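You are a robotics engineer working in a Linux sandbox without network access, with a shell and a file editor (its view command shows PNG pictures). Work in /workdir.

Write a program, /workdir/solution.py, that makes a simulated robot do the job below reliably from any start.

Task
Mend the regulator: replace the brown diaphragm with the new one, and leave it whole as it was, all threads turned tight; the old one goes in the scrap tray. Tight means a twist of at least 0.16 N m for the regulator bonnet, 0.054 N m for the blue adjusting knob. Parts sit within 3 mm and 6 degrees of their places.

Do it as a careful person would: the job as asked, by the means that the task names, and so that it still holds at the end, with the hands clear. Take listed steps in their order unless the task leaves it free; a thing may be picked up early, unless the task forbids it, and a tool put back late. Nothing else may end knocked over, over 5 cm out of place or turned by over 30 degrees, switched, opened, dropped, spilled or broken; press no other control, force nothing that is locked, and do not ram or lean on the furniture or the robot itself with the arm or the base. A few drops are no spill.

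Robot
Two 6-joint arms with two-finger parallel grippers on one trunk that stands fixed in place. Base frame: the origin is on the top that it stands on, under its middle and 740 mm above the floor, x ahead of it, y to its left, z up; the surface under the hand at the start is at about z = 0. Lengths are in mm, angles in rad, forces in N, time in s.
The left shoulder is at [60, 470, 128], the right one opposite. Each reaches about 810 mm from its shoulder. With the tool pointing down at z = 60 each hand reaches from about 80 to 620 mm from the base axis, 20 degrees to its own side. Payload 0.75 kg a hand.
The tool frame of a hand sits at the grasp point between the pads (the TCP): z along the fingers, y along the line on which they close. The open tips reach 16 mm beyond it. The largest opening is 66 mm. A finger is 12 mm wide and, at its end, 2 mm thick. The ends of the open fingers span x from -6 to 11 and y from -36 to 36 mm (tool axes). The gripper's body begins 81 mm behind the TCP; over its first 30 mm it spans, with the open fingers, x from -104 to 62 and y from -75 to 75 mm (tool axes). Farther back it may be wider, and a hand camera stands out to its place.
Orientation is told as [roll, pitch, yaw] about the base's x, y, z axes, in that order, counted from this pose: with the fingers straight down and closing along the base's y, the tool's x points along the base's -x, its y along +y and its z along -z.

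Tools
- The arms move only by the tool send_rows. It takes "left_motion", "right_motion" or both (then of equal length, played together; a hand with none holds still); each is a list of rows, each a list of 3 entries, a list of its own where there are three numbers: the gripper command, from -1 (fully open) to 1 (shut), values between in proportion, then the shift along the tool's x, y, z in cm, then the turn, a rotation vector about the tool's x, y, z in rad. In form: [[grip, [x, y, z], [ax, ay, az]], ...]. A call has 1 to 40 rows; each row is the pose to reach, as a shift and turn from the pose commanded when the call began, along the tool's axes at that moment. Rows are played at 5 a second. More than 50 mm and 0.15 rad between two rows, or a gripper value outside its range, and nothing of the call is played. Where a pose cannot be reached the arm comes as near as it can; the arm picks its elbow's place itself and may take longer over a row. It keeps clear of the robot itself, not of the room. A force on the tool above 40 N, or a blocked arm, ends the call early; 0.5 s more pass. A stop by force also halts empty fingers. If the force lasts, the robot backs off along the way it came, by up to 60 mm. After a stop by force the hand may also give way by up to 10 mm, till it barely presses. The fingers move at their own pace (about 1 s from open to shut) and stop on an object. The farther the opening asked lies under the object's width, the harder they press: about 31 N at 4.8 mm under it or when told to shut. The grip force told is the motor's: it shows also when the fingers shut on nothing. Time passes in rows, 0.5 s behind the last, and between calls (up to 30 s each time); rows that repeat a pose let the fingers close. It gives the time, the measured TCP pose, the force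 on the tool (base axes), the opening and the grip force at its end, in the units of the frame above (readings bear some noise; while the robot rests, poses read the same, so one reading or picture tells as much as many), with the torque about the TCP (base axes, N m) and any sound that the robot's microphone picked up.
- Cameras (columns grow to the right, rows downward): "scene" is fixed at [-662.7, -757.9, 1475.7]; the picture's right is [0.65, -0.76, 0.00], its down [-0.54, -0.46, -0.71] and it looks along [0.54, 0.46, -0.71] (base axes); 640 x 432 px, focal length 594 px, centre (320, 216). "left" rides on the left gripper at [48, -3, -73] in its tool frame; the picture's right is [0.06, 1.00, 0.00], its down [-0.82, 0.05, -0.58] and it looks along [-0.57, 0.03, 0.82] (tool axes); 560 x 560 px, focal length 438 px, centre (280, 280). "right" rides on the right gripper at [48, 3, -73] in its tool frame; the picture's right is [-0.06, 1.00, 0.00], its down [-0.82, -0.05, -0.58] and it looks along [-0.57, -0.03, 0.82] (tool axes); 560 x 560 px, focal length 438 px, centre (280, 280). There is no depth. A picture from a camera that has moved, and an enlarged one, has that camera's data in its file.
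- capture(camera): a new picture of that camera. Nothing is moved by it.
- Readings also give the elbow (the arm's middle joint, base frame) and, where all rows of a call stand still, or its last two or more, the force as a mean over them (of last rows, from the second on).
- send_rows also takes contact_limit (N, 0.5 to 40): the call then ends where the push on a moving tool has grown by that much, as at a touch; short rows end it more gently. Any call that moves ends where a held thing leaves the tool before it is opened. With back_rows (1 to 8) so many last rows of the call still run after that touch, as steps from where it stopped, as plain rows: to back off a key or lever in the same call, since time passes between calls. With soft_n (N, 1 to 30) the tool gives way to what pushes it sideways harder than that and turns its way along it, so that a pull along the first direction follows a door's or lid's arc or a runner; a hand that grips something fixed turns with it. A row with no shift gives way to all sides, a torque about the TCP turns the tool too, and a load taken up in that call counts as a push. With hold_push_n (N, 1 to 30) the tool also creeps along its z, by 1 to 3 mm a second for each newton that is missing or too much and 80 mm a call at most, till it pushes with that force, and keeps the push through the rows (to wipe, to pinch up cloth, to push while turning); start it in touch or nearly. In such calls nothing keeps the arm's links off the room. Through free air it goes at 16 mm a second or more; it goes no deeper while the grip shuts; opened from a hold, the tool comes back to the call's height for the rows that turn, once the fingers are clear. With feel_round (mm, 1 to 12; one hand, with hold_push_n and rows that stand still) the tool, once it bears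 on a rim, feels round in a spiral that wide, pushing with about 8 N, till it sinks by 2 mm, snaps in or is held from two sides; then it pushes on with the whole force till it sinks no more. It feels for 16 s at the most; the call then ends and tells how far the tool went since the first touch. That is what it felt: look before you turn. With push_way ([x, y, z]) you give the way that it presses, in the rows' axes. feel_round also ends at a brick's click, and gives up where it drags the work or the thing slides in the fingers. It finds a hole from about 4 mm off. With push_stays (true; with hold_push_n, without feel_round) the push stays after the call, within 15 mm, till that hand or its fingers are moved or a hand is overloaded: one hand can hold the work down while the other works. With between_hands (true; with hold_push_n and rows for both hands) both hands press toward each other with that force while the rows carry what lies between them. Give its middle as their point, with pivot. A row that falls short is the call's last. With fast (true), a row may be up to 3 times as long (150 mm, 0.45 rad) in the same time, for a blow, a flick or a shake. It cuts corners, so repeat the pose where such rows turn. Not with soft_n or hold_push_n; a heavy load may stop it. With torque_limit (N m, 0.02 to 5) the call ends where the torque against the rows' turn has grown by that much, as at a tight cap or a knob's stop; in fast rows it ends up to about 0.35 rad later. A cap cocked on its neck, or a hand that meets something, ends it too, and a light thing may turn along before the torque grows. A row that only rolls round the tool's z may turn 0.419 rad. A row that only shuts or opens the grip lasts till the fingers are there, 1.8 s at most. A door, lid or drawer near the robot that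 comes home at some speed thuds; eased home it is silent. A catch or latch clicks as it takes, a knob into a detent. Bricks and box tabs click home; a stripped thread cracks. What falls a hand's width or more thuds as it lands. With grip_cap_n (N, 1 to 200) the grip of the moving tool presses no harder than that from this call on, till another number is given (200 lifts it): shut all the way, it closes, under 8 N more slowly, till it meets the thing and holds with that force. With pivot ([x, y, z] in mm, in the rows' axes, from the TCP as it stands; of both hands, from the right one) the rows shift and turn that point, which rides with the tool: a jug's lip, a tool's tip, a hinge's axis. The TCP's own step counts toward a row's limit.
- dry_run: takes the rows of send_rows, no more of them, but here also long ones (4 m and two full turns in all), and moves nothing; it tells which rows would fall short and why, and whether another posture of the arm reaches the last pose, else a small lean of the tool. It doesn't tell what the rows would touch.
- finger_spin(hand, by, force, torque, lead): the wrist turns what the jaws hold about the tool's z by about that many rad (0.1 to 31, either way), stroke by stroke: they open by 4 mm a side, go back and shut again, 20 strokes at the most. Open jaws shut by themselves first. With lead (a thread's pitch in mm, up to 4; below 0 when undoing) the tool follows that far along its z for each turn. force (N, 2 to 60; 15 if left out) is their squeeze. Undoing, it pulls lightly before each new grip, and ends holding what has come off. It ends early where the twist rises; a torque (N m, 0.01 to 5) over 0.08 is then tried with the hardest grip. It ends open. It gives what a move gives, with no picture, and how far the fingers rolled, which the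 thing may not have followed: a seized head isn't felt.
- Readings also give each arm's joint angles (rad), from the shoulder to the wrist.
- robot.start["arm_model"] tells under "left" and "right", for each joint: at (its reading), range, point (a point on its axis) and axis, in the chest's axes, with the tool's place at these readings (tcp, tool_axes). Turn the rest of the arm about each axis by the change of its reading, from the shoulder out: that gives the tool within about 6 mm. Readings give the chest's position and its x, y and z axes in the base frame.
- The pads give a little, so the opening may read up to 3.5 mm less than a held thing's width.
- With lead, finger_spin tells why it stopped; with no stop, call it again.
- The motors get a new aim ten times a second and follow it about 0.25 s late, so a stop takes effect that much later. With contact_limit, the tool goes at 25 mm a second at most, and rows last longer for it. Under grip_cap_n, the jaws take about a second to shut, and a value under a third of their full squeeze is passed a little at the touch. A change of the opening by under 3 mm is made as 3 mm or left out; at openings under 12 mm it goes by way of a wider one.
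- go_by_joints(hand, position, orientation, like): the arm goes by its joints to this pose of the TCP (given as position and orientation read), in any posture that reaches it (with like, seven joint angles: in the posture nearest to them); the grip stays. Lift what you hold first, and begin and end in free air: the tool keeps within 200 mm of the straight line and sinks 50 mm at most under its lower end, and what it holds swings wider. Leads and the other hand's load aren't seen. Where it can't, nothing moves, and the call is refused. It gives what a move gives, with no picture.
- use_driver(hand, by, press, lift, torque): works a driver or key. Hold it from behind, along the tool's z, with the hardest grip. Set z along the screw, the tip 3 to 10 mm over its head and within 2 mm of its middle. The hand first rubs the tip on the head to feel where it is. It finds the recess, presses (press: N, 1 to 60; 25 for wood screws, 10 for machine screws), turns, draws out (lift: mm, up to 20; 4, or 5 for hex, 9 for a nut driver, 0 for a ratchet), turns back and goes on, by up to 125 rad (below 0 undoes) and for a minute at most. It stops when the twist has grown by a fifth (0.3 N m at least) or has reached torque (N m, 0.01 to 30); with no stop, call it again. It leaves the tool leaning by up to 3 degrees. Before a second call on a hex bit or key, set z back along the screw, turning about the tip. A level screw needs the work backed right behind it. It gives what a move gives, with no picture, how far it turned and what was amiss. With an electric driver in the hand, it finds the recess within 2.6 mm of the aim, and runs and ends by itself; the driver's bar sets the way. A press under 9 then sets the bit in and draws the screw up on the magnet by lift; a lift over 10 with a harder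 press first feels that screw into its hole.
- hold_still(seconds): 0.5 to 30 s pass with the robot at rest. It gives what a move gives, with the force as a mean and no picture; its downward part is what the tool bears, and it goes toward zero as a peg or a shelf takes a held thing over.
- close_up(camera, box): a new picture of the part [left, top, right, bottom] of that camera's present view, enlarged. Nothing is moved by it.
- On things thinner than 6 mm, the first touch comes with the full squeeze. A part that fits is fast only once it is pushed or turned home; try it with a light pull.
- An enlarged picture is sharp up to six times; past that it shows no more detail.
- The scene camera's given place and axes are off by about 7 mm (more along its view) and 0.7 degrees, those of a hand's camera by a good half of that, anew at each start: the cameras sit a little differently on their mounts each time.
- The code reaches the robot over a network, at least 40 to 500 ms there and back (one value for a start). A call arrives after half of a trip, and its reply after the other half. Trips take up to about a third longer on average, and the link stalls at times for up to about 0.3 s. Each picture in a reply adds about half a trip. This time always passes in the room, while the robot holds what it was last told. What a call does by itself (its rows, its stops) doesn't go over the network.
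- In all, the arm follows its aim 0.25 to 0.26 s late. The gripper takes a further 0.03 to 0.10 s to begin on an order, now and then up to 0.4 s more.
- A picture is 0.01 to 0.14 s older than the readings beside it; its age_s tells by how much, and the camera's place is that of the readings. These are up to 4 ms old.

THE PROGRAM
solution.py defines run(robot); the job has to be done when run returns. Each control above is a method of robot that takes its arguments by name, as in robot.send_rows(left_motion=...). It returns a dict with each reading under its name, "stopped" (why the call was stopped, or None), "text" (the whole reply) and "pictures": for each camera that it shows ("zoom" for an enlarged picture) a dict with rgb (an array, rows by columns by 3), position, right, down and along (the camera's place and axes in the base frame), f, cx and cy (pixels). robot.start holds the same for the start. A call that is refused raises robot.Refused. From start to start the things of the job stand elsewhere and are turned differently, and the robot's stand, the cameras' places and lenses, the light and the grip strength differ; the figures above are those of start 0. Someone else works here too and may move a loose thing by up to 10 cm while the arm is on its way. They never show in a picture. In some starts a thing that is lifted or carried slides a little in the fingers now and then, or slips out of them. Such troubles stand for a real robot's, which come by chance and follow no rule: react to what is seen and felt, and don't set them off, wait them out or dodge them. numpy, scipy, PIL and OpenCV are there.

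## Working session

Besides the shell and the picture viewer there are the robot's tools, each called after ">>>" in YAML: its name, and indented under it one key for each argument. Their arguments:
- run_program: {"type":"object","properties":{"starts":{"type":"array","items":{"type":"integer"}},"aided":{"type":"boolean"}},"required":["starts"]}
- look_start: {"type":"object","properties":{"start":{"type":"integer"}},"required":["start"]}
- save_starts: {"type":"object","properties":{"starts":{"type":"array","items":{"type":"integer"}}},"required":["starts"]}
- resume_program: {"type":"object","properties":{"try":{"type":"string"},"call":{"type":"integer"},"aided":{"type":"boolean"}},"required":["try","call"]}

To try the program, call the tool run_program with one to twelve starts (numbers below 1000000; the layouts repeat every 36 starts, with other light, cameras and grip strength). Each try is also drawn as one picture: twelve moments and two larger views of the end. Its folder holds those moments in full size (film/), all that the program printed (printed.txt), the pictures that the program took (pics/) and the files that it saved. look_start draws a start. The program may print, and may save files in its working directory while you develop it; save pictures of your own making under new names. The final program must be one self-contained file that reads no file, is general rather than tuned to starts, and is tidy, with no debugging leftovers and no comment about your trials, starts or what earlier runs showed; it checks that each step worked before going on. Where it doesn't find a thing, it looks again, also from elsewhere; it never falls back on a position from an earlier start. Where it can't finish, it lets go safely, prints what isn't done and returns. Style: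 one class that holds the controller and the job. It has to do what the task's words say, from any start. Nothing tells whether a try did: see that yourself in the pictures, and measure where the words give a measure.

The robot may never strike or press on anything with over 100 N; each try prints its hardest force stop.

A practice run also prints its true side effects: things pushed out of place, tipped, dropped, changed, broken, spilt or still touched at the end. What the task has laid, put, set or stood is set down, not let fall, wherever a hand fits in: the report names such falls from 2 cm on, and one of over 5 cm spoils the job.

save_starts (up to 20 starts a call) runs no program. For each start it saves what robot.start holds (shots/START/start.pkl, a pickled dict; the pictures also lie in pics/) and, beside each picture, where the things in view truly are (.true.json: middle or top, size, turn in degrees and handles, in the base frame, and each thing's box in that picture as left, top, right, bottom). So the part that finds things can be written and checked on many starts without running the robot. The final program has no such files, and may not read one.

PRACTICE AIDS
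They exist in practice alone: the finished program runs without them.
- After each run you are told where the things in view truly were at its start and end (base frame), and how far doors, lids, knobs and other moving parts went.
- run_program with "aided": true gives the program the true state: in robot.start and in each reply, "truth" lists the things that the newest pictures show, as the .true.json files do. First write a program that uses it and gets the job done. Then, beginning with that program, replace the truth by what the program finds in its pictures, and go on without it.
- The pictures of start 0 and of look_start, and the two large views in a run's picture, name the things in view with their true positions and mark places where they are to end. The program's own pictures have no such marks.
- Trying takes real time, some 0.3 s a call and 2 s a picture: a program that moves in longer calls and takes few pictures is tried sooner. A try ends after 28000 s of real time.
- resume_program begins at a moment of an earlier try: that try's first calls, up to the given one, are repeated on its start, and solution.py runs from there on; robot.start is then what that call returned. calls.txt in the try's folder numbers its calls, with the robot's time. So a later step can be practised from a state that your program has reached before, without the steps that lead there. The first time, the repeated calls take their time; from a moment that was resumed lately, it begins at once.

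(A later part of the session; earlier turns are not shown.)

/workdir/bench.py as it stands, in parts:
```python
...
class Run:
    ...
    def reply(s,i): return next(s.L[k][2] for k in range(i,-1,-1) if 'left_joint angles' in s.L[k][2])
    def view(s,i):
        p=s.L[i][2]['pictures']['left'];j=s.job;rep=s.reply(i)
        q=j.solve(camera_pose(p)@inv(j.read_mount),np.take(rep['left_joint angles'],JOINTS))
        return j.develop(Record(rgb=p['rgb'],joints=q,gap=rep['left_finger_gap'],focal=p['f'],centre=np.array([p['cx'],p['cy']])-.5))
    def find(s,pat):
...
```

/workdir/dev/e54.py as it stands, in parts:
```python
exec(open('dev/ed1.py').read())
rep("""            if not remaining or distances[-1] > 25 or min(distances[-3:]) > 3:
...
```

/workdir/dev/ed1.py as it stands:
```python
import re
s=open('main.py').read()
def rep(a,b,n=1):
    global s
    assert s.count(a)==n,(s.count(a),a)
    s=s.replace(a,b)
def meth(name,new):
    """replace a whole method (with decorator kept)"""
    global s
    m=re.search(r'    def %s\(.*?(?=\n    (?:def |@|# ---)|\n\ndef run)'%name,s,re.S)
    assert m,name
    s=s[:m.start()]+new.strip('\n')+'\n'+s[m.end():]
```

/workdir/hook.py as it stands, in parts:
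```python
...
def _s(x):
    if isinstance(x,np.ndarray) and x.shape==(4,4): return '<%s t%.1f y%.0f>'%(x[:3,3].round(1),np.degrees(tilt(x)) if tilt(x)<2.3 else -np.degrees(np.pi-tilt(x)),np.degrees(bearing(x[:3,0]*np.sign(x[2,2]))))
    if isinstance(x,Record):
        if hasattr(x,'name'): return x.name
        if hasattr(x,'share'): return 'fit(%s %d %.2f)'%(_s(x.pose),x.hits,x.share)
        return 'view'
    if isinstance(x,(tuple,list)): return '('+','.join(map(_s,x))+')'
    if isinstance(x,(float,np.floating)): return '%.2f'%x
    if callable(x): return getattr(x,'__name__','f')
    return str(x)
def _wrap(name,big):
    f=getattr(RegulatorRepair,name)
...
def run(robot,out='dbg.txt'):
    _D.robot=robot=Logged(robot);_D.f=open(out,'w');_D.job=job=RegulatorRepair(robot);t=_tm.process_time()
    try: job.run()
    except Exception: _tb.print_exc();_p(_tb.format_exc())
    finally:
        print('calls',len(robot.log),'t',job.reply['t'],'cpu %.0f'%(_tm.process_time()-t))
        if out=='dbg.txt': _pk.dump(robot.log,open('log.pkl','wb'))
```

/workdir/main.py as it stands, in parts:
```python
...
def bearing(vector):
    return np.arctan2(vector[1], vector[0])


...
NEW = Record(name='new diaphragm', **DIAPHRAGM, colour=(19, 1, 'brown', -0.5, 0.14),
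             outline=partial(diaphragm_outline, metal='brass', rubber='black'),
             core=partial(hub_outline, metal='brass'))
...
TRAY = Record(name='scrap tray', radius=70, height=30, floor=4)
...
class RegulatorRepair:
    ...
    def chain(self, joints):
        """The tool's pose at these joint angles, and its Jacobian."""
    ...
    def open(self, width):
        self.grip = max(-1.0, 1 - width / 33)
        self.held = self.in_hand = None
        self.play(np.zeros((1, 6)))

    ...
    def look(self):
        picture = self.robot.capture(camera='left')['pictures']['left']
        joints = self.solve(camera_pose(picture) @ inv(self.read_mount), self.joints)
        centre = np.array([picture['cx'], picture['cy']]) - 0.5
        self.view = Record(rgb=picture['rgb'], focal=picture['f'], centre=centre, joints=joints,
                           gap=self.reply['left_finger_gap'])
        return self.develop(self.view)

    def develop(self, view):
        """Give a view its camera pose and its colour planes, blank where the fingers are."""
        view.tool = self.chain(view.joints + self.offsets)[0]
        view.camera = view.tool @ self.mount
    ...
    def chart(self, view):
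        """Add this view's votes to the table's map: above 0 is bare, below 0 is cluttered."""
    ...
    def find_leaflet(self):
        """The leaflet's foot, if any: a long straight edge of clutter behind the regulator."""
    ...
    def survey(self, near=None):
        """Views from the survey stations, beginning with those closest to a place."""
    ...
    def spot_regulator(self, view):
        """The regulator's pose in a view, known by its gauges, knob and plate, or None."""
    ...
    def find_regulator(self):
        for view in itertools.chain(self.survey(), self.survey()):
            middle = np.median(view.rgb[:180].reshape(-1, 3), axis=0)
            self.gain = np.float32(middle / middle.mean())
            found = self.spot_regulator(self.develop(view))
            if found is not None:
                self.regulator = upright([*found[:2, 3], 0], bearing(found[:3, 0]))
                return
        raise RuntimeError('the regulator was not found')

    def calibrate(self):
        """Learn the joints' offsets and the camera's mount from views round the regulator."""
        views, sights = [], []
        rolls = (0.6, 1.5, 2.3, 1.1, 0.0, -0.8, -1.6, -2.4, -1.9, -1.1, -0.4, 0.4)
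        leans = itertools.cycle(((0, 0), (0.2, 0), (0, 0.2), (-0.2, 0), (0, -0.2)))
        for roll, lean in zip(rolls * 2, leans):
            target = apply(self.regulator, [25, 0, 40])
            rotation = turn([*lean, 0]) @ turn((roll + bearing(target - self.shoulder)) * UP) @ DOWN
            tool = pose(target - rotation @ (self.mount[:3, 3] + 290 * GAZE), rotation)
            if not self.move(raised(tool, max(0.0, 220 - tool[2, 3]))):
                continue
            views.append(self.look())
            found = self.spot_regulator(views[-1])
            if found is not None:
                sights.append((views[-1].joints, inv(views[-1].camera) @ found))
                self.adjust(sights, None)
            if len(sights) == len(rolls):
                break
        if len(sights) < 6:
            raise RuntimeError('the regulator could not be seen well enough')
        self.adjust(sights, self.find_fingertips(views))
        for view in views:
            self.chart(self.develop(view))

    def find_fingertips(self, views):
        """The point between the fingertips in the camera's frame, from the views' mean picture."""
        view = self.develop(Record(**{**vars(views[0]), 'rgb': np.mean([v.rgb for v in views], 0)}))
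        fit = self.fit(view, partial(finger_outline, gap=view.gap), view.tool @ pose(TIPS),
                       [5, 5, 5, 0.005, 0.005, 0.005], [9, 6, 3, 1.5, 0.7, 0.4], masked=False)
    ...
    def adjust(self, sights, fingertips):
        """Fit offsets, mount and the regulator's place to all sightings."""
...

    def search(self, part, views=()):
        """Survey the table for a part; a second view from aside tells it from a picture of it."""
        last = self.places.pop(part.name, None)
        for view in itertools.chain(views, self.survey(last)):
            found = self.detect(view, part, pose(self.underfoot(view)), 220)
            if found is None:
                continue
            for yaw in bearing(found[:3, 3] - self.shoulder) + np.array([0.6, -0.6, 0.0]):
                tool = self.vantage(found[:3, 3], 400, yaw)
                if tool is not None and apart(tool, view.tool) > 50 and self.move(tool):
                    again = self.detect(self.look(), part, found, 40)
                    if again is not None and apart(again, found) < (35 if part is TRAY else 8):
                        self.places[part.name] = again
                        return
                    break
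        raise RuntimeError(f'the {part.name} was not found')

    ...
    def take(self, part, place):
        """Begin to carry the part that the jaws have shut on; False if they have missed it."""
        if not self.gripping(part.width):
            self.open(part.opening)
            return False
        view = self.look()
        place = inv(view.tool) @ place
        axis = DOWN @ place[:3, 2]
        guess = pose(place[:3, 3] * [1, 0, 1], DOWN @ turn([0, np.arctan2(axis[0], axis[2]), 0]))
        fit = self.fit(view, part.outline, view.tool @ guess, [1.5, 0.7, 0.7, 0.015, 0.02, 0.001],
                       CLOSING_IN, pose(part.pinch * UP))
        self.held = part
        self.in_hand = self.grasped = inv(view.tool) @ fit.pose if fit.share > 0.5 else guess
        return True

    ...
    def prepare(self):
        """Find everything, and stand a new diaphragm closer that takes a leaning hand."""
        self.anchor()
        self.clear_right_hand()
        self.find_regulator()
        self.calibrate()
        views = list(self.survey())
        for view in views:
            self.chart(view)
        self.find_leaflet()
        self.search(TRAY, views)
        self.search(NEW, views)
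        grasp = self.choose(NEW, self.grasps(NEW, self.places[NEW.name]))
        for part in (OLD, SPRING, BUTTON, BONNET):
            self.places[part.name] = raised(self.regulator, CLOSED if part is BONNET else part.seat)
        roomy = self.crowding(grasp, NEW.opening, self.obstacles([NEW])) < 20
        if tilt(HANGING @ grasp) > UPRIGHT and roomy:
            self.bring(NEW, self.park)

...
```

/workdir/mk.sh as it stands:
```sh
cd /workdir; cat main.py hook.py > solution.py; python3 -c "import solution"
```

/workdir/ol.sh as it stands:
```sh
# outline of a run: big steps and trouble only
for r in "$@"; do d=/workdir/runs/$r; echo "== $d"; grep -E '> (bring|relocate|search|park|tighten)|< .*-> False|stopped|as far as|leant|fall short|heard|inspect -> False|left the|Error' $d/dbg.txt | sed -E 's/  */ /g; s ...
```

View /workdir/v/a.jpg

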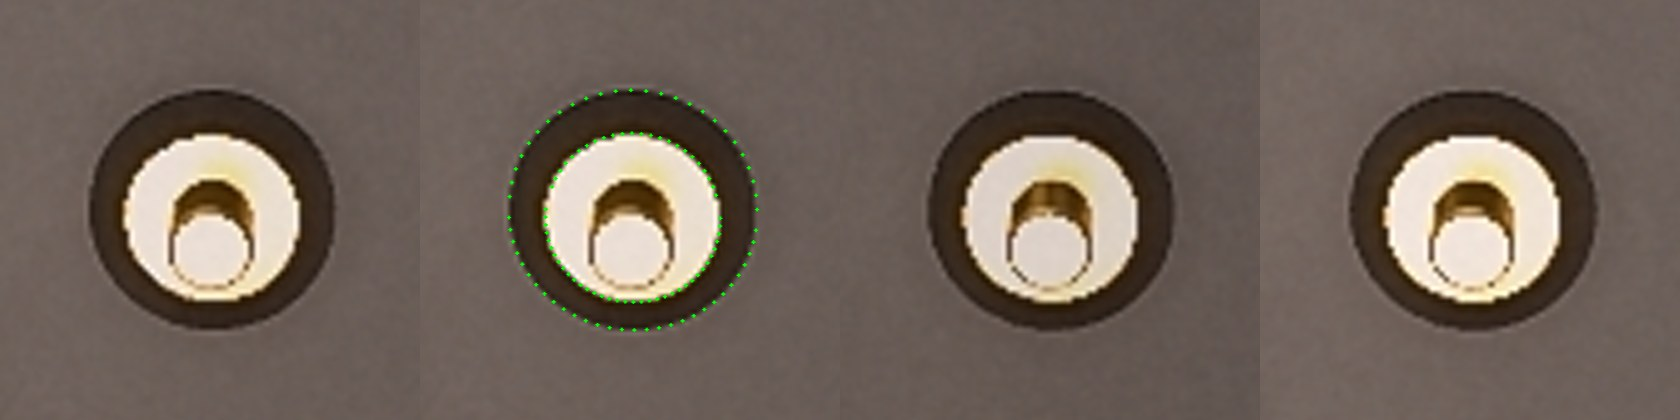

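```bash
cd /workdir && cat > dev/e55.py <<'EOF'
exec(open('dev/ed1.py').read())
rep("""        self.view = Record(rgb=picture['rgb'], focal=picture['f'], centre=centre, joints=joints,
                           gap=self.reply['left_finger_gap'])
        return self.develop(self.view)

    def develop(self, view):
        \"\"\"Give a view its camera pose and its colour planes, blank where the fingers are.\"\"\"
""","""        self.view = self.develop(dict(rgb=picture['rgb'], focal=picture['f'], centre=centre,
                                      joints=joints, gap=self.reply['left_finger_gap']))
        return self.view

    def develop(self, shot):
        \"\"\"The view in a shot: its camera pose and colour planes, blank where the fingers are.\"\"\"
        view = Record(**shot, shot=shot)
""")
rep("self.spot_regulator(self.develop(view))","self.spot_regulator(self.develop(view.shot))")
rep("views, sights = [], []","shots, sights = [], []")
rep("""            views.append(self.look())
            found = self.spot_regulator(views[-1])
            if found is not None:
                sights.append((views[-1].joints, inv(views[-1].camera) @ found))
""","""            view = self.look()
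            shots.append(view.shot)
            found = self.spot_regulator(view)
            if found is not None:
                sights.append((view.joints, inv(view.camera) @ found))
""")
rep("""        self.adjust(sights, self.find_fingertips(views))
        for view in views:
            self.chart(self.develop(view))

    def find_fingertips(self, views):
        \"\"\"The point between the fingertips in the camera's frame, from the views' mean picture.\"\"\"
        view = self.develop(Record(**{**vars(views[0]), 'rgb': np.mean([v.rgb for v in views], 0)}))
""","""        self.adjust(sights, self.find_fingertips(shots))
        for shot in shots:
            self.chart(self.develop(shot))

    def find_fingertips(self, shots):
        \"\"\"The point between the fingertips in the camera's frame, from the shots' mean picture.\"\"\"
        view = self.develop({**shots[0], 'rgb': np.mean([shot['rgb'] for shot in shots], 0)})
""")
rep("""        views = list(self.survey())
        for view in views:
            self.chart(view)
        self.find_leaflet()
        self.search(TRAY, views)
        self.search(NEW, views)
""","""        shots = []
        for view in self.survey():
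            self.chart(view)
            shots.append(view.shot)
        self.find_leaflet()
        self.search(TRAY, shots)
        self.search(NEW, shots)
""")
rep("def search(self, part, views=()):","def search(self, part, shots=()):")
rep("itertools.chain(views, self.survey(last))","itertools.chain(map(self.develop, shots), self.survey(last))")
rep("""            for yaw in bearing(found[:3, 3] - self.shoulder) + np.array([0.6, -0.6, 0.0]):""","""            for yaw in bearing(found[:3, 3] - self.shoulder) + np.array([0.6, -0.6, 1.8, -1.8]):""")
rep("""                        self.places[part.name] = again
                        return
                    break
""","""                        self.places[part.name] = again
                        return
""")
open('main.py','w').write(s)
b=open('bench.py').read()
b=b.replace("j.develop(Record(rgb","j.develop(dict(rgb");open('bench.py','w').write(b)
h=open('hook.py').read()
h=h.replace("'cpu %.0f'%(_tm.process_time()-t))","'cpu %.0f'%(_tm.process_time()-t),'MB',__import__('resource').getrusage(0).ru_maxrss//1024)").replace("    return str(x)\n","    return 'shot' if isinstance(x,dict) else str(x)\n")
open('hook.py','w').write(h)
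EOF
python3 dev/e55.py && sh mk.sh && sh ol.sh 050_start87 050_start90 050_start89 050_start86 050_start92 050_start95 050_start88 050_start93 050_start94 050_start85| sed -E 's/> bring/B/g; s/> park/P/g; s/ -> False /F/g; s/ [0-9]+ (B|P|> tighten|> search scrap)[^;]*;//g; s/== .*runs.//' | tr '\n' ' '; echo; grep -B12 "passed its limit" runs/050_start87/dbg.txt | grep -v '  fit ' | sed 's/  */ /g' | cut -c1-140 | head -14; grep -A14 "> tighten knob" runs/050_start95/dbg.txt | head -0; grep -E "roll|knob_height" runs/050_start95/dbg.txt | tail -7 | sed 's/  */ /g' | cut -c1-100
```

```text
050_start87  105 > search new  ; 178 !! stopped in row 9 (left hand): F at 40 N ; 180 < unscrew_bonnetF; 189 < unscrew_bonnetF; 374 < installF; 050_start90  107 > search new  ; 418 !! stopped in row 10 (left hand): the held thing left the tool; t; 418 < installF; 419 inspectF; 424 < pickF; 456 < parkF; 487 < parkF; 575 < pickF; 050_start89  107 > search new  ; 347 < installF; 050_start86  107 > search new  ; 350 < installF; 050_start92  107 > search new  ; 258 < pickF; 050_start95  100 > search new  ; 050_start88  102 > search new  ; 050_start93  119 > search new  ; 302 > relocate new ; 309 > search new ; 319 < pickF; 050_start94  100 > search new  ; 182 !! stopped in row 12 (left hand): the force on the tool changed b; 188 inspectF; 188 < parkF; 311 < discardF; 316 < discardF; 050_start85  102 > search new  ; 
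 170 TRUE regulator bonnet [248.0, 69.0, 93.0] tilt 5 [58.0, 128.0]
 170 TRUE blue adjusting knob [246.0, 66.0, 141.0] tilt 5 [119.0, 163.0]
 170 move -> True n=1 at <[245.5 66.8 111. ] t-0.9 y40> err [ 0.4 -0.4 3.5] F[2.1, -3.8, -9.8]
 171 TRUE regulator bonnet [250.0, 70.0, 88.0] tilt 1 [56.0, 121.0]
 171 TRUE blue adjusting knob [249.0, 69.0, 136.0] tilt 1 [116.0, 157.0]
 171 move -> True n=1 at <[247.7 67.2 106.2] t-0.9 y32> err [-1.8 -0.8 1.3] F[5.5, -0.5, 2.9]
 171 > unscrew bonnet 4.00 t=331.3
 172 TRUE regulator bonnet [250.0, 70.0, 88.0] tilt 0 [56.0, 120.0]
 172 TRUE blue adjusting knob [250.0, 70.0, 136.0] tilt 0 [116.0, 156.0]
 173 roll 4.02 -> True q6 -2.30 T[0.0, 0.08, -0.02] F[-0.3, 0.5, 1.6] <[245.7 66.2 105.3] t-0.8 y162>
 176 settle -> True n=3 at <[245.8 67.7 107. ] t-0.9 y161> err [ 0. -0.1 -0.2] F[1.0, -0.9, -2.4]
 177 shut 200 -> None gap 39.3 force 32.8
 178 !! stopped in row 9 (left hand): the force on the tool passed its limit at 40 N (the readings are from after the stop); the commanded p
 522 roll 0.04 -> True q6 1.21 T[-0.61, -0.24, 0.14] F[-1.5, 1.3, 0.0] <[250. 226.1 148.9] t-0.2 y18
 523 roll 0.04 -> True q6 1.17 T[-0.63, -0.25, 0.17] F[-1.6, 2.1, 0.1] <[250. 226.1 148.9] t-0.2 y16
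 524 roll 0.04 -> True q6 1.14 T[-0.71, -0.23, 0.13] F[-2.2, 0.6, -0.5] <[250. 226.2 148.9] t-0.2 y1
 525 roll 0.04 -> True q6 1.10 T[-0.63, -0.2, 0.15] F[0.0, 1.1, -0.3] <[249.9 226.3 148.9] t-0.2 y12
 526 roll 0.04 -> True q6 1.07 T[-0.7, -0.23, 0.21] F[-1.3, 2.5, 0.5] <[249.9 226.3 148.9] t-0.2 y10
 527 roll 0.04 -> True q6 1.04 T[-0.6, -0.2, 0.22] F[-1.6, 1.6, -0.4] <[249.9 226.4 148.9] t-0.3 y9>
 532 knob_height -> 149.47 
```

```bash
cd /workdir && wc -l main.py && ls && ls runs 2>/dev/null | tail -20
```

```text
1519 main.py
bench.py
cal1.pkl
cal1.py
cal25.pkl
core.py
dbg.sh
dev
devlog.py
exp1.py
exp2.py
exp3.py
exp4.py
geo10.py
geo2.pkl
geo2.py
geo3.py
geo4.py
geo5.py
geo6.py
geo7.py
geo8.py
geo9.py
hook.py
inj.sh
ins.sh
last.sh
lay.py
ld.py
lib1.py
lib2.py
loose.pkl
main.py
mk.sh
mont.py
ol.sh
old
pics
pics.py
rp.py
runs
sag.pkl
shots
solution.py
start0
t1.py
t10.py
t11.py
t12.py
t13.py
t14.py
t15.py
t16.py
t17.py
t18.py
t19.py
t2.py
t20.py
t21.py
t22.py
t23.py
t24.py
t25.py
t26.py
t27.py
t28.py
t29.py
t3.py
t30.py
t31.py
t32.py
t33.py
t34.py
t35.py
t36.py
t37.py
t38.py
t39.py
t4.py
t40.py
t41.py
t5.py
t6.py
t7.py
t8.py
t9.py
v
047_start20
047_start4
047_start5
048_start13
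049_start14
049_start2
049_start20
049_start63
050_start74
050_start85
050_start86
050_start87
050_start88
050_start89
050_start90
050_start91
050_start92
050_start93
050_start94
050_start95
```

```bash
cd /workdir && sed -n 1,520p main.py
```

```text
"""Replace the diaphragm of a pressure regulator, working with the left hand.

Lengths are in mm and angles in rad. Poses are 4 x 4 matrices in the base frame; a part's
own frame has its origin in the middle of its foot and z along its axis.
"""
import itertools
from contextlib import suppress
from functools import partial
from types import SimpleNamespace as Record

import cv2
import numpy as np
from numpy.linalg import inv, norm
from scipy.ndimage import distance_transform_edt, map_coordinates, maximum_filter
from scipy.optimize import least_squares
from scipy.spatial.transform import Rotation

UP = np.array([0.0, 0.0, 1.0])
DOWN = np.diag([-1.0, 1.0, -1.0])
HANGING = np.diag([-1.0, 1.0, -1.0, 1.0])


# ---------------------------------------------------------------- geometry

def unit(vectors):
    return vectors / norm(vectors, axis=-1, keepdims=True)


def turn(vector):
    return cv2.Rodrigues(np.array(vector, float))[0]


def pose(position=(0, 0, 0), rotation=np.eye(3)):
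    frame = np.eye(4)
    frame[:3, :3], frame[:3, 3] = rotation, position
    return frame


def upright(position, yaw=0.0):
    return pose(position, turn(yaw * UP))


def leaning(position, yaw, lean, way):
    """An upright frame whose foot is then swung by an angle toward a bearing."""
    return pose(position, turn([lean * np.sin(way), -lean * np.cos(way), 0]) @ turn(yaw * UP))


def raised(frame, height):
    return pose(height * UP) @ frame


def apply(frame, points):
    return np.asarray(points, float) @ frame[:3, :3].T + frame[:3, 3]


def difference(goal, frame):
    """Shift and rotation vector that lead from a frame to a goal."""
    rotation = Rotation.from_matrix(goal[:3, :3] @ frame[:3, :3].T)
    return np.r_[goal[:3, 3] - frame[:3, 3], rotation.as_rotvec()]


def bearing(vector):
    return np.arctan2(vector[1], vector[0])


def tilt(frame):
    return np.arccos(np.clip(frame[2, 2], -1, 1))


def foot_height(part, lean):
    """How high the middle of a part's foot is when it rests on the table with this lean."""
    return max(radius * abs(np.sin(lean)) - z * np.cos(lean) for radius, z in part.rims)


def oddity(part, frame):
    """How unlikely a part is to lie so: fallen over, or at a lean at which it would not rest."""
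    lean = tilt(frame)
    return 0.02 * lean + 0.6 * min(abs(lean - rest) for rest in (0, *dict(part.rests)))


def apart(first, second):
    """Level distance between two poses."""
    return norm(first[:2, 3] - second[:2, 3])


def beside(points, cylinders):
    """Level distance from each point to each upright cylinder (x, y, radius, top)."""
    return norm(points[..., None, :2] - cylinders[:, :2], axis=-1) - cylinders[:, 2]


def clearance(points, cylinders):
    return np.maximum(beside(points, cylinders), points[:, 2:] - cylinders[:, 3]).min()


def read_pose(reply, side='left'):
    rotation = Rotation.from_euler('xyz', reply[side + '_orientation']).as_matrix()
    return pose(reply[side + '_position'], rotation @ DOWN)


def camera_pose(picture):
    axes = np.c_[picture['right'], picture['down'], picture['along']]
    return pose(picture['position'], Rotation.from_matrix(axes).as_matrix())


# ---------------------------------------------------------------- what things look like
# An outline lists points on a thing's edges as seen from an eye: each with its tangent, the
# colour plane that is high on its left ('any' where either side may be the brighter), and by
# how much the real edge may stray.

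CLOSE = 200  # from farther away, fine edges blur and are left out


def grain(colours, spread):
    """Cosine and sine of twice the bearing of the steps round each pixel; 0 where faint."""
    smooth = cv2.GaussianBlur(colours, (0, 0), 0.7)
    x, y = (cv2.Sobel(smooth, -1, *order) / 8 for order in ((1, 0), (0, 1)))
    xx, xy, yy = (cv2.GaussianBlur((first * second).sum(2), (0, 0), spread)
                  for first, second in ((x, x), (x, y), (y, y)))
    return np.dstack([xx - yy, 2 * xy]) / (xx + yy + 0.015 ** 2)[..., None]


def segment(start, end, count, plane, slack=0.0):
    points = np.linspace(start, end, count)
    tangents = np.tile(unit(points[-1] - points[0]), (count, 1))
    return points, tangents, [plane] * count, [slack] * count


def arc(radius, centre, middle, span, count, plane, sense=1, slack=0.0):
    angles = middle + span * (np.arange(count) * 2 + 1 - count) / count
    spokes = np.c_[np.cos(angles), np.sin(angles), np.zeros(count)]
    return centre + radius * spokes, sense * np.cross(UP, spokes), [plane] * count, [slack] * count


def flanks(eye, radius, low, high, count, plane, slack=0.0):
    half = np.arccos(radius / max(radius, norm(eye[:2])))
    lines = []
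    for side in (-1, 1):
        foot = turn((bearing(eye) + side * half) * UP) @ [radius, 0, 0]
        lines.append(segment(*(foot + low * UP, foot + high * UP)[::side], count, plane, slack))
    return lines


def join(edges):
    return [np.concatenate(column) for column in zip(*edges)]


def clear_of(edge, eye, discs, depth=1):
    """An edge less the points seen through level discs (x, y, z, radius), out to a depth."""
    rays, discs = edge[0] - eye, np.array(discs, float)
    along = (discs[:, 2] - eye[2]) / rays[:, 2:]
    miss = norm(eye[:2] + rays[:, None, :2] * along[..., None] - discs[:, :2], axis=2)
    covered = ((along > 0) & (along < depth) & (miss < discs[:, 3])).any(1)
    return [np.array(column)[~covered] for column in edge]


def hub_outline(eye, metal):
    """A diaphragm's plate and peg, which stay in sight when it lies in the regulator."""
    near, far = bearing(eye), bearing(-eye)
    plate = [arc(15.2, 2.2 * UP, near, 1.3, 24, metal),
             clear_of(arc(15.4, 3.7 * UP, far, 1.7, 36, metal), eye, [(0, 0, 17, 7.4)])]
    details = [arc(17.25, 2.55 * UP, near, 1.4, 24, 'dark'),
               arc(7, 15.35 * UP, near, 0.7, 10, 'dark', -1, slack=0.15),
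               arc(6.35, 18 * UP, near, np.pi, 20, 'any')]
    return join(plate + details if norm(eye) < CLOSE else plate)


def diaphragm_outline(eye, metal, rubber):
    return join([hub_outline(eye, metal),
                 arc(22, 0 * UP, bearing(eye), 1.55, 26, rubber, slack=0.25),
                 arc(22, 1.3 * UP, bearing(-eye), 1.55, 30, rubber)])


def spring_outline(eye):
    edges = flanks(eye, 12.86, 6, 27, 10, 'green', 0.25)
    for height, end in ((2.5, 1), (30, -1)):
        over = np.copysign(1, eye[2] - height)
        middle = bearing(end * over * eye)
        wire, *rest = arc(11.3, height * UP, middle, 1.4, 26, 'green', over, 0.25)
        edges.append((wire + 1.6 * unit(np.cross(rest[0], eye - wire)), *rest))
    return join(edges)


def button_outline(eye):
    """The rims and flanks of a turned profile (radius, height), less what it hides itself."""
    profile = np.array([(7, 0.1), (8, 1.1), (8, 6.1), (13.25, 6.1), (13.25, 10.1), (7.5, 10.1),
                        (7.5, 20.1)])
    edges = [arc(radius, z * UP, 0, np.pi, int(3.5 * radius), 'any') for radius, z in profile]
    for (radius, low), (_, high) in zip(profile[1::2], profile[2::2]):
        edges += flanks(eye, radius, low + 1.5, high - 1, int((high - low) / 2), 'any')
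    edges = join(edges)
    rays = edges[0][:, None] + unit(eye - edges[0])[:, None] * np.arange(1, 28)[:, None]
    solid = np.interp(rays[..., 2], profile[:, 1], profile[:, 0], 0, 0)
    hidden = (norm(rays[..., :2], axis=2) < solid - 0.05).any(1)
    return [column[~hidden] for column in edges]


def knob_outline(eye):
    near, far = bearing(eye), bearing(-eye)
    return join([arc(17.9, 100.1 * UP, far, 1.3, 40, 'blue'),
                 arc(17.9, 100.1 * UP, near, 1.5, 24, 'any'),
                 arc(19.6, 82 * UP, near, 1.1, 10, 'blue', slack=1.2),
                 *flanks(eye, 20.3, 84, 95, 5, 'blue', 0.8)])


def bonnet_outline(eye):
    return join([knob_outline(eye),
                 arc(19.45, 61.45 * UP, bearing(eye), 1.2, 24, 'any'),
                 arc(16.92, 64.45 * UP, bearing(eye), 1.2, 24, 'any'),
                 arc(29.47, 2.4 * UP, bearing(eye), 1.1, 22, 'any')])


def gauge_outline(eye, centre=np.zeros(3)):
    return join([arc(22.1, centre, 0, np.pi, 36, 'white')])


def turned(outline, rotation, eye):
    """The outline of a thing that is turned about the middle of its foot."""
    points, tangents, *rest = outline(eye @ rotation)
    return points @ rotation.T, tangents @ rotation.T, *rest


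def regulator_outline(eye):
    """The gauges' faces, the base plate and its lugs, less what the body hides."""
    edges = [gauge_outline(eye, centre) for centre in GAUGES]
    for side, (start, end, count, top, bevel) in itertools.product((-1, 1), PLATE):
        start, end = side * np.array([[*start, 0.0], [*end, 0.0]])
        out = np.cross(unit(end - start), UP)
        beyond = (eye - start) @ out
        wall = np.interp(beyond / eye[2], [0.1, 0.2], [0.4 * top, 0.7])
        shift = bevel * (unit(out * eye[2] - beyond * UP) - out)
        shift += UP * (wall + bevel if beyond > 0 else top - bevel)
        edges.append(segment(start + shift, end + shift, count, 'dark'))
    return clear_of(join(edges), eye, BODY)


def finger_corners(gap, side):
    return FINGER * [1, side, 1] + [0, side * gap / 2, 0]


def finger_outline(eye, gap):
    edges = []
    for side, (first, count) in itertools.product((-1, 1), ((0, 20), (2, 10), (3, 24))):
        start, end = finger_corners(gap, side)[first:first + 2] - TIPS
        ends = (0.9 * start + 0.1 * end, 0.1 * start + 0.9 * end)
        edges.append(segment(*ends[::side], count, 'dark'))
    return join(edges)


# The regulator: gauge faces, plate edges (from, to, points, height, bevel), and its bulk as
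# level discs (x, y, z, radius).
GAUGES = np.array([[62.07, -52.05, 51.5], [62.07, 52.05, 51.5]])
PLATE = [((40, -41), (40, 41), 24, 11.7, 1.5), ((36, 45), (16, 45), 8, 11.7, 1.5),
         ((-16, 45), (-36, 45), 8, 11.7, 1.5), ((12, 50), (12, 64), 6, 3.2, 0),
         ((-12, 64), (-12, 50), 6, 3.2, 0), ((9, 66.9), (-9, 66.9), 7, 3.2, 0)]
BODY = np.array(
    [(0, 0, z, 31 if z < 80 else 22.5) for z in range(15, 153, 8)]
    + [(0, y, z, 15 if -80 < y < -60 else 9) for y in range(-96, 52, 7) for z in (33, 40, 47)]
    + [(*gauge[:2] * share, 40, 7) for gauge in GAUGES for share in np.arange(0.35, 0.75, 0.06)]
    + [(*gauge[:2], z, 26) for gauge in GAUGES for z in (32, 40, 48)], float)

# What the arm must keep clear of, as upright cylinders (x, y, radius, top): the opened
# regulator in its own frame, the leaflet leaning back from its foot, and the camera mast.
BULK = [(0, 0, 32, 62), (0, 0, 56, 12), (0, 45, 12, 50), (0, -45, 12, 50), (0, -66, 16, 55),
        (0, -78, 17, 55), (0, -97, 10, 50), *((*gauge[:2], 26, 53) for gauge in GAUGES)]
LEAFLET = [(x, y, 20, min(270, 1.9 * (x + 20)))
           for x in range(20, 171, 30) for y in range(-200, 201, 25)]
MAST = [(0, 0, 48, 45), (0, 0, 28, 900)]

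# The loose parts.
#   pinch, width: where the pads take hold, and the jaws' gap there
#   sink: how far the part may slide down in the fingers
#   seat, proud: height of its foot in the regulator, and how much higher it may seem to sit
#   gates, play: heights at which it could catch going in, and how well it has to be centred
#   drop: the height at which it is let go
#   core: what shows of its outline in the regulator
#   colour: a ring on it (radius, height), and the plane and range of that ring's colour
#   rims, rests: the rims (radius, height) it can rest on, and the leans at which it can lie
#     fallen over, each with the bearings, from the outward one, in which to look for it
RIM, ALL_ROUND = 62, np.linspace(-np.pi, np.pi, 40, endpoint=False)
DIAPHRAGM = dict(radius=22, height=18, pinch=13, width=14, opening=34, squeeze=200, sink=3,
                 seat=57, proud=1.5, gates=[RIM], play=0.5, drop=59.5, rims=[(22, 0)], rests=[])
NEW = Record(name='new diaphragm', **DIAPHRAGM, colour=(19, 1, 'brown', -0.5, 0.14),
             outline=partial(diaphragm_outline, metal='brass', rubber='black'),
             core=partial(hub_outline, metal='brass'))
OLD = Record(name='brown diaphragm', **DIAPHRAGM, colour=(19, 1, 'brown', 0.14, np.inf),
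             outline=partial(diaphragm_outline, metal='pale', rubber='brown'),
             core=partial(hub_outline, metal='pale'))
SPRING = Record(name='spring', radius=13, height=32, pinch=17, width=26, opening=46, squeeze=18,
                sink=8, seat=61, proud=2.5, gates=[75, RIM], play=0.7, drop=61,
                outline=spring_outline, core=spring_outline, colour=(11, 16, 'pale', 0.6, np.inf),
                rims=[(13, 0)], rests=[(np.pi / 2, np.linspace(-1.47, 1.47, 16))])
BUTTON = Record(name='spring button', radius=13, height=20, pinch=18, width=15, opening=36,
                squeeze=200, sink=3, seat=87, proud=1.5, gates=[93], play=0.7, drop=87.5,
                outline=button_outline, core=button_outline, colour=(10, 10, 'yellow', -0.06, 0.06),
                rims=[(7, 0), (13.25, 10), (7.5, 20)],
                rests=[(0.75, ALL_ROUND), (2.09, ALL_ROUND), (np.pi, [0])])
FALLEN_BUTTON = Record(**{**vars(BUTTON), 'pinch': 8, 'width': 26, 'opening': 48})
BONNET = Record(name='bonnet', radius=30, height=100, pinch=43, width=39, opening=60, squeeze=200,
                sink=38, seat=56, proud=2.5, gates=[110, 76, RIM], play=0.6, drop=56,
                outline=bonnet_outline, core=bonnet_outline, colour=(12, 100, 'blue', 0.1, np.inf),
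                rims=[(30, 0)], rests=[])
TRAY = Record(name='scrap tray', radius=70, height=30, floor=4)

# The threads, and the height of the bonnet's foot when it is tight. pinch is a height over the
# table; brake is the twist that ends a stroke, twist the reading to turn up to, and least the
# reading that still proves the thread tight.
PITCH, CLOSED = 1.5, 52
KNOB_THREAD = Record(name='knob', pinch=137, turns=2, brake=0.06, twist=0.2, least=0.14)
BONNET_THREAD = Record(name='bonnet', pinch=97, turns=3.4, brake=0.12, twist=0.28, least=0.23)

# The hand, in the tool frame: a finger's corners, the tips, the middle of the pads, points on
# the outside of a shut finger and on the camera and body, and the camera's free line of sight.
FINGER = np.array([[13.5, 11.4, -10], [8.4, -0.4, 16], [6, 0, 16], [-2.1, -0.1, 16],
                   [-22.4, 5.6, -40]])
TIPS = np.array([0.0, 0.0, 16.0])
PADS = np.array([0.0, 0.0, 10.0])
FINGER_HULL = np.array([(-4, 2, 16), (9, 2, 16), (-12, 12, -10), (14, 12, -10), (-22, 22, -35),
                        (20, 22, -35), (-35, 0, -58), (-35, 30, -58), (25, 30, -58)])
HULL = np.array([(x, y, -58) for x in (45, 75) for y in (-23, 0, 23)]
                + [(x, y, -81) for x in (-104, -60, -20, 20, 62) for y in (-75, -35, 0, 35, 75)])
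GAZE = unit(np.array([-0.37, 0.0, 0.93]))

# The arm: its moving joints, how far friction holds each behind its command, how far a step
# scatters, the room kept to the ends of the ranges, and what is added to that for a grasp.
JOINTS = [0, 1, 3, 4, 5, 6]
FRICTION = np.array([2.2, 11, 9, 3.8, 5, 2.5]) / 1000
SCATTER = np.array([1.4, 1.8, 1.8, 2.0, 2.4, 2.0]) / 1000
MARGIN = np.array([0.01, 0.1, 0.3, 0.1, 0.06, 0.1])
SPARE = np.array([0.02, 0.05, 0.12, 0.05, 0.03, 0.1])
DROOP = (-6e-5, 2e-5)  # what each mm of reach adds to the shoulder's sag and to its friction
WAIST_RANGE = (-1.1, 1.328)  # farther round, the arm meets its own stand
WRIST, REACH, NEAREST, LIMB_RADIUS = -200 * UP, 606, 200, 50
LEANS = np.arange(0, 0.8, 0.07)
UPRIGHT = 0.09  # the most that a part may lean in the fingers when it is fitted
FALLEN = 0.45  # a part that leans more is taken with the hand leaning the same way

# How far (mm) edges are sought in the successive rounds of fitting a part.
CLOSING_IN = [4, 2.5, 1.5, 0.8, 0.6]

# Survey stations (x, y, yaw) that between them show all the table the left hand can reach.
SAFE_HEIGHT = 300
STATIONS = [(210, 400, -1.57), (160, 280, -1.57), (200, 90, -1.57), (280, 0, -1.57),
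            (170, 260, -2.7), (190, 270, 0), (190, 60, 0), (300, 170, 0), (230, 380, 0.8),
            (200, 600, 0.8)]
MAP_CORNER, MAP_CELL, MAP_SIZE = np.array([-150.0, -350.0, 0.0]), 2.0, (400, 560)


class RegulatorRepair:
    """Drives the left arm by sight and carries out the repair."""

    def __init__(self, robot):
        start = robot.start
        self.robot = robot
        self.model = start['arm_model']['left']
        self.chest = pose(start['chest position'], np.transpose(start['chest axes']))
        self.shoulder = apply(self.chest, self.model['point'][1])
        self.limits = np.array([WAIST_RANGE, *np.array(self.model['range'])[JOINTS[1:]]]).T
        self.offsets = np.zeros(6)
        self.sag, self.drag = np.array([0, -0.009, -0.007, 0, 0, 0]), FRICTION
        self.aim = read_pose(start)
        self.grip = -1.0
        self.mount = self.read_mount = inv(self.aim) @ camera_pose(start['pictures']['left'])
        self.gain = np.ones(3, np.float32)
        self.table = np.zeros(MAP_SIZE[::-1])
        self.clutter = self.table < 0
        self.view = self.regulator = self.leaflet = self.closed_height = self.open_height = None
        self.places, self.blocked, self.bumps = {}, [], 0
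        self.held = self.in_hand = self.grasped = None
        self.note(start)

    # ------------------------------------------------------------ kinematics

    def chain(self, joints):
        """The tool's pose at these joint angles, and its Jacobian."""
        frame, axes, points = self.chest, [], []
        for angle, index in zip(joints, JOINTS):
            axis, point = unit(np.array(self.model['axis'][index])), self.model['point'][index]
            axes.append(frame[:3, :3] @ axis)
            points.append(apply(frame, point))
            rotation = turn(axis * (angle - self.model['at'][index]))
            frame = frame @ pose(point - rotation @ point, rotation)
        u, _, v = np.linalg.svd(np.transpose(self.model['tool_axes']))
        tool = frame @ pose(self.model['tcp'], u @ v)
        return tool, np.c_[np.cross(axes, tool[:3, 3] - points), axes].T

    def solve(self, goal, joints):
        """The joint angles, near these, that put the tool at the goal."""
        for _ in range(40):
            tool, jacobian = self.chain(joints)
            step = np.linalg.lstsq(jacobian, difference(goal, tool), rcond=None)[0]
            joints = joints + step / max(1.0, abs(step).max() / 0.3)
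            if abs(step).max() < 1e-5:
                break
        return joints

    def posture(self, goal, margin=MARGIN):
        """True joint angles for a goal, or None where it is not comfortably in reach."""
        wrist = apply(goal, WRIST) - self.shoulder
        low, high = self.limits + self.offsets + [margin, -margin]
        waist = -bearing(wrist)
        if norm(wrist) > REACH or waist > high[0] + 0.02:
            return None
        roll = (waist + bearing(-goal[:3, 0]) + np.pi) % (2 * np.pi) - np.pi
        joints = self.solve(goal, np.array([waist, 0.0, 1.5, 0.0, 1.5, roll]))
        inside = (joints > low).all() and (joints < high).all()
        return joints if inside and norm(difference(goal, self.chain(joints)[0])) < 0.1 else None

    @property
    def tool(self):
        return self.chain(self.joints + self.offsets)[0]

    @property
    def skew(self):
        """How far the held part leans in the fingers."""
        return tilt(HANGING @ self.in_hand)

    def attitudes(self, point, yaw):
        """Tool poses at a point: straight down, then leaning more and more, outward or inward."""
        ways = bearing(point - self.shoulder) - np.array([0, 0.8, 1.6])
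        return (leaning(point, yaw, lean, way) @ HANGING for lean in LEANS for way in ways)

    def stance(self, point, yaw):
        """The most upright pose in which the tool reaches a point, or None."""
        tools = self.attitudes(np.array(point, float), yaw)
        return next((tool for tool in tools if self.posture(tool) is not None), None)

    def admits(self, commands):
        """Whether the robot finds the way through these joint angles free of its own body."""
        verdict = self.robot.dry_run(left_motion=self.rows(self.steps(commands)))
        return 'fall short' not in verdict['text']

    def route(self, goal, shares):
        """Points on the way to a goal: a straight line, bowed out where it nears the shoulder."""
        start, end = self.tool[:3, 3], goal[:3, 3]
        spokes = (np.linspace(start, end, 30) - self.shoulder) * [1, 1, 0]
        radii = norm(spokes, axis=1)
        lack = max(0.0, min(NEAREST, radii[0], radii[-1]) - radii.min())
        bow = lack * unit(unit(spokes[0]) + unit(spokes[-1]))
        return start + np.outer(shares, end - start) + np.outer(4 * shares * (1 - shares), bow)

    # ------------------------------------------------------------ motion

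    def note(self, reply):
        self.reply = reply
        self.joints = self.solve(read_pose(reply), np.take(reply['left_joint angles'], JOINTS))

    def anchor(self):
        """Command the very pose that the arm reads, so that its commanded pose is known."""
        position, orientation, joints = (
            self.reply['left_' + name] for name in ('position', 'orientation', 'joint angles'))
        self.aim = read_pose(self.reply)
        with suppress(self.robot.Refused):
            self.note(self.robot.go_by_joints(hand='left', position=position,
                                              orientation=orientation, like=joints))

    def steps(self, commands):
        """The shifts and turns that lead from the commanded pose to these joint angles."""
        steps = np.array([difference(inv(self.aim) @ self.chain(command)[0], np.eye(4))
                          for command in commands])
        for before, rotation in zip(steps[:, 3:], steps[1:, 3:]):
            if norm(rotation - before) > np.pi:
                rotation *= 1 - 2 * np.pi / norm(rotation)
        return steps

    def rows(self, steps):
        return [[self.grip, (step[:3] / 10).tolist(), step[3:].tolist()] for step in steps]

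    def play(self, steps, **options):
        """Send steps to the arm; True if all were played."""
        self.note(self.robot.send_rows(left_motion=self.rows(steps), **options))
        text = self.reply['text']
        if not self.reply['stopped'] and 'as far as' not in text:
            self.aim = self.aim @ pose(steps[-1][:3], turn(steps[-1][3:]))
            return True
        self.bumps += 'passed its limit' in text
        if 'now the measured one' in text:
            self.aim = read_pose(self.reply)
        else:
            self.anchor()
        return False

    def follow(self, path, moving, learning):
        """Lead the joints along a path, each command ahead by the lag that its joint will have."""
        way = np.sign(np.diff(path, axis=0, prepend=[self.joints])) * moving
        wrists = np.array([apply(self.chain(joints)[0], WRIST) for joints in path])
        load = np.outer(norm((wrists - self.shoulder)[:, :2], axis=1) - 300, np.eye(6)[1])
        lead = self.sag + DROOP[0] * load + way * (self.drag + DROOP[1] * load)
        commands = np.clip(path + lead, *self.limits)
        for batch in np.array_split(commands, len(commands) // 24 + 1):
            if len(batch) > 8 and not self.admits(batch) or not self.play(self.steps(batch)):
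                return False
        short = learning * np.clip(path[-1] - self.joints, -0.007, 0.007)
        self.sag = np.clip(self.sag + 0.7 * short, -0.018, 0.018)
        self.drag = np.clip(self.drag + 0.3 * short * way[-1], 0.4 * FRICTION, 1.8 * FRICTION)
        return True

    def move(self, goal, pace=25.0):
        """Take the tool along the route to a goal, easing in and out."""
        start = self.joints + self.offsets
        end = None if goal is None else self.posture(goal)
        if end is None:
            return False
        change = end - start
        swing = abs(change[[0, 3, 5]]).sum() + abs(change[1] + change[2] + change[4])
        count = int(1.6 * max(norm((goal - self.tool)[:3, 3]) / pace, swing / 0.1)) + 2
        shares = (1 - np.cos(np.linspace(0, np.pi, count + 1)[1:])) / 2
        path = [self.solve(pose(position, self.chain(joints)[0][:3, :3]), joints) - self.offsets
                for position, joints in zip(self.route(goal, shares),
                                            start + np.outer(shares, change))]
        return self.follow(np.array(path), np.ptp([self.joints, *path], axis=0) > 0.001, 0.6)

    def nudge(self, joints, moving, learning=0.0, pace=0.012):
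        count = int(abs(joints - self.joints).max() / pace) + 1
        return self.follow(np.linspace(self.joints, joints, count + 1)[1:], moving, learning)

    def relax(self):
        """Command the arm to where it stands, so that it no longer presses."""
        self.nudge(self.joints, False)

    def settle(self, goal, across, along, point=PADS, tries=10):
```

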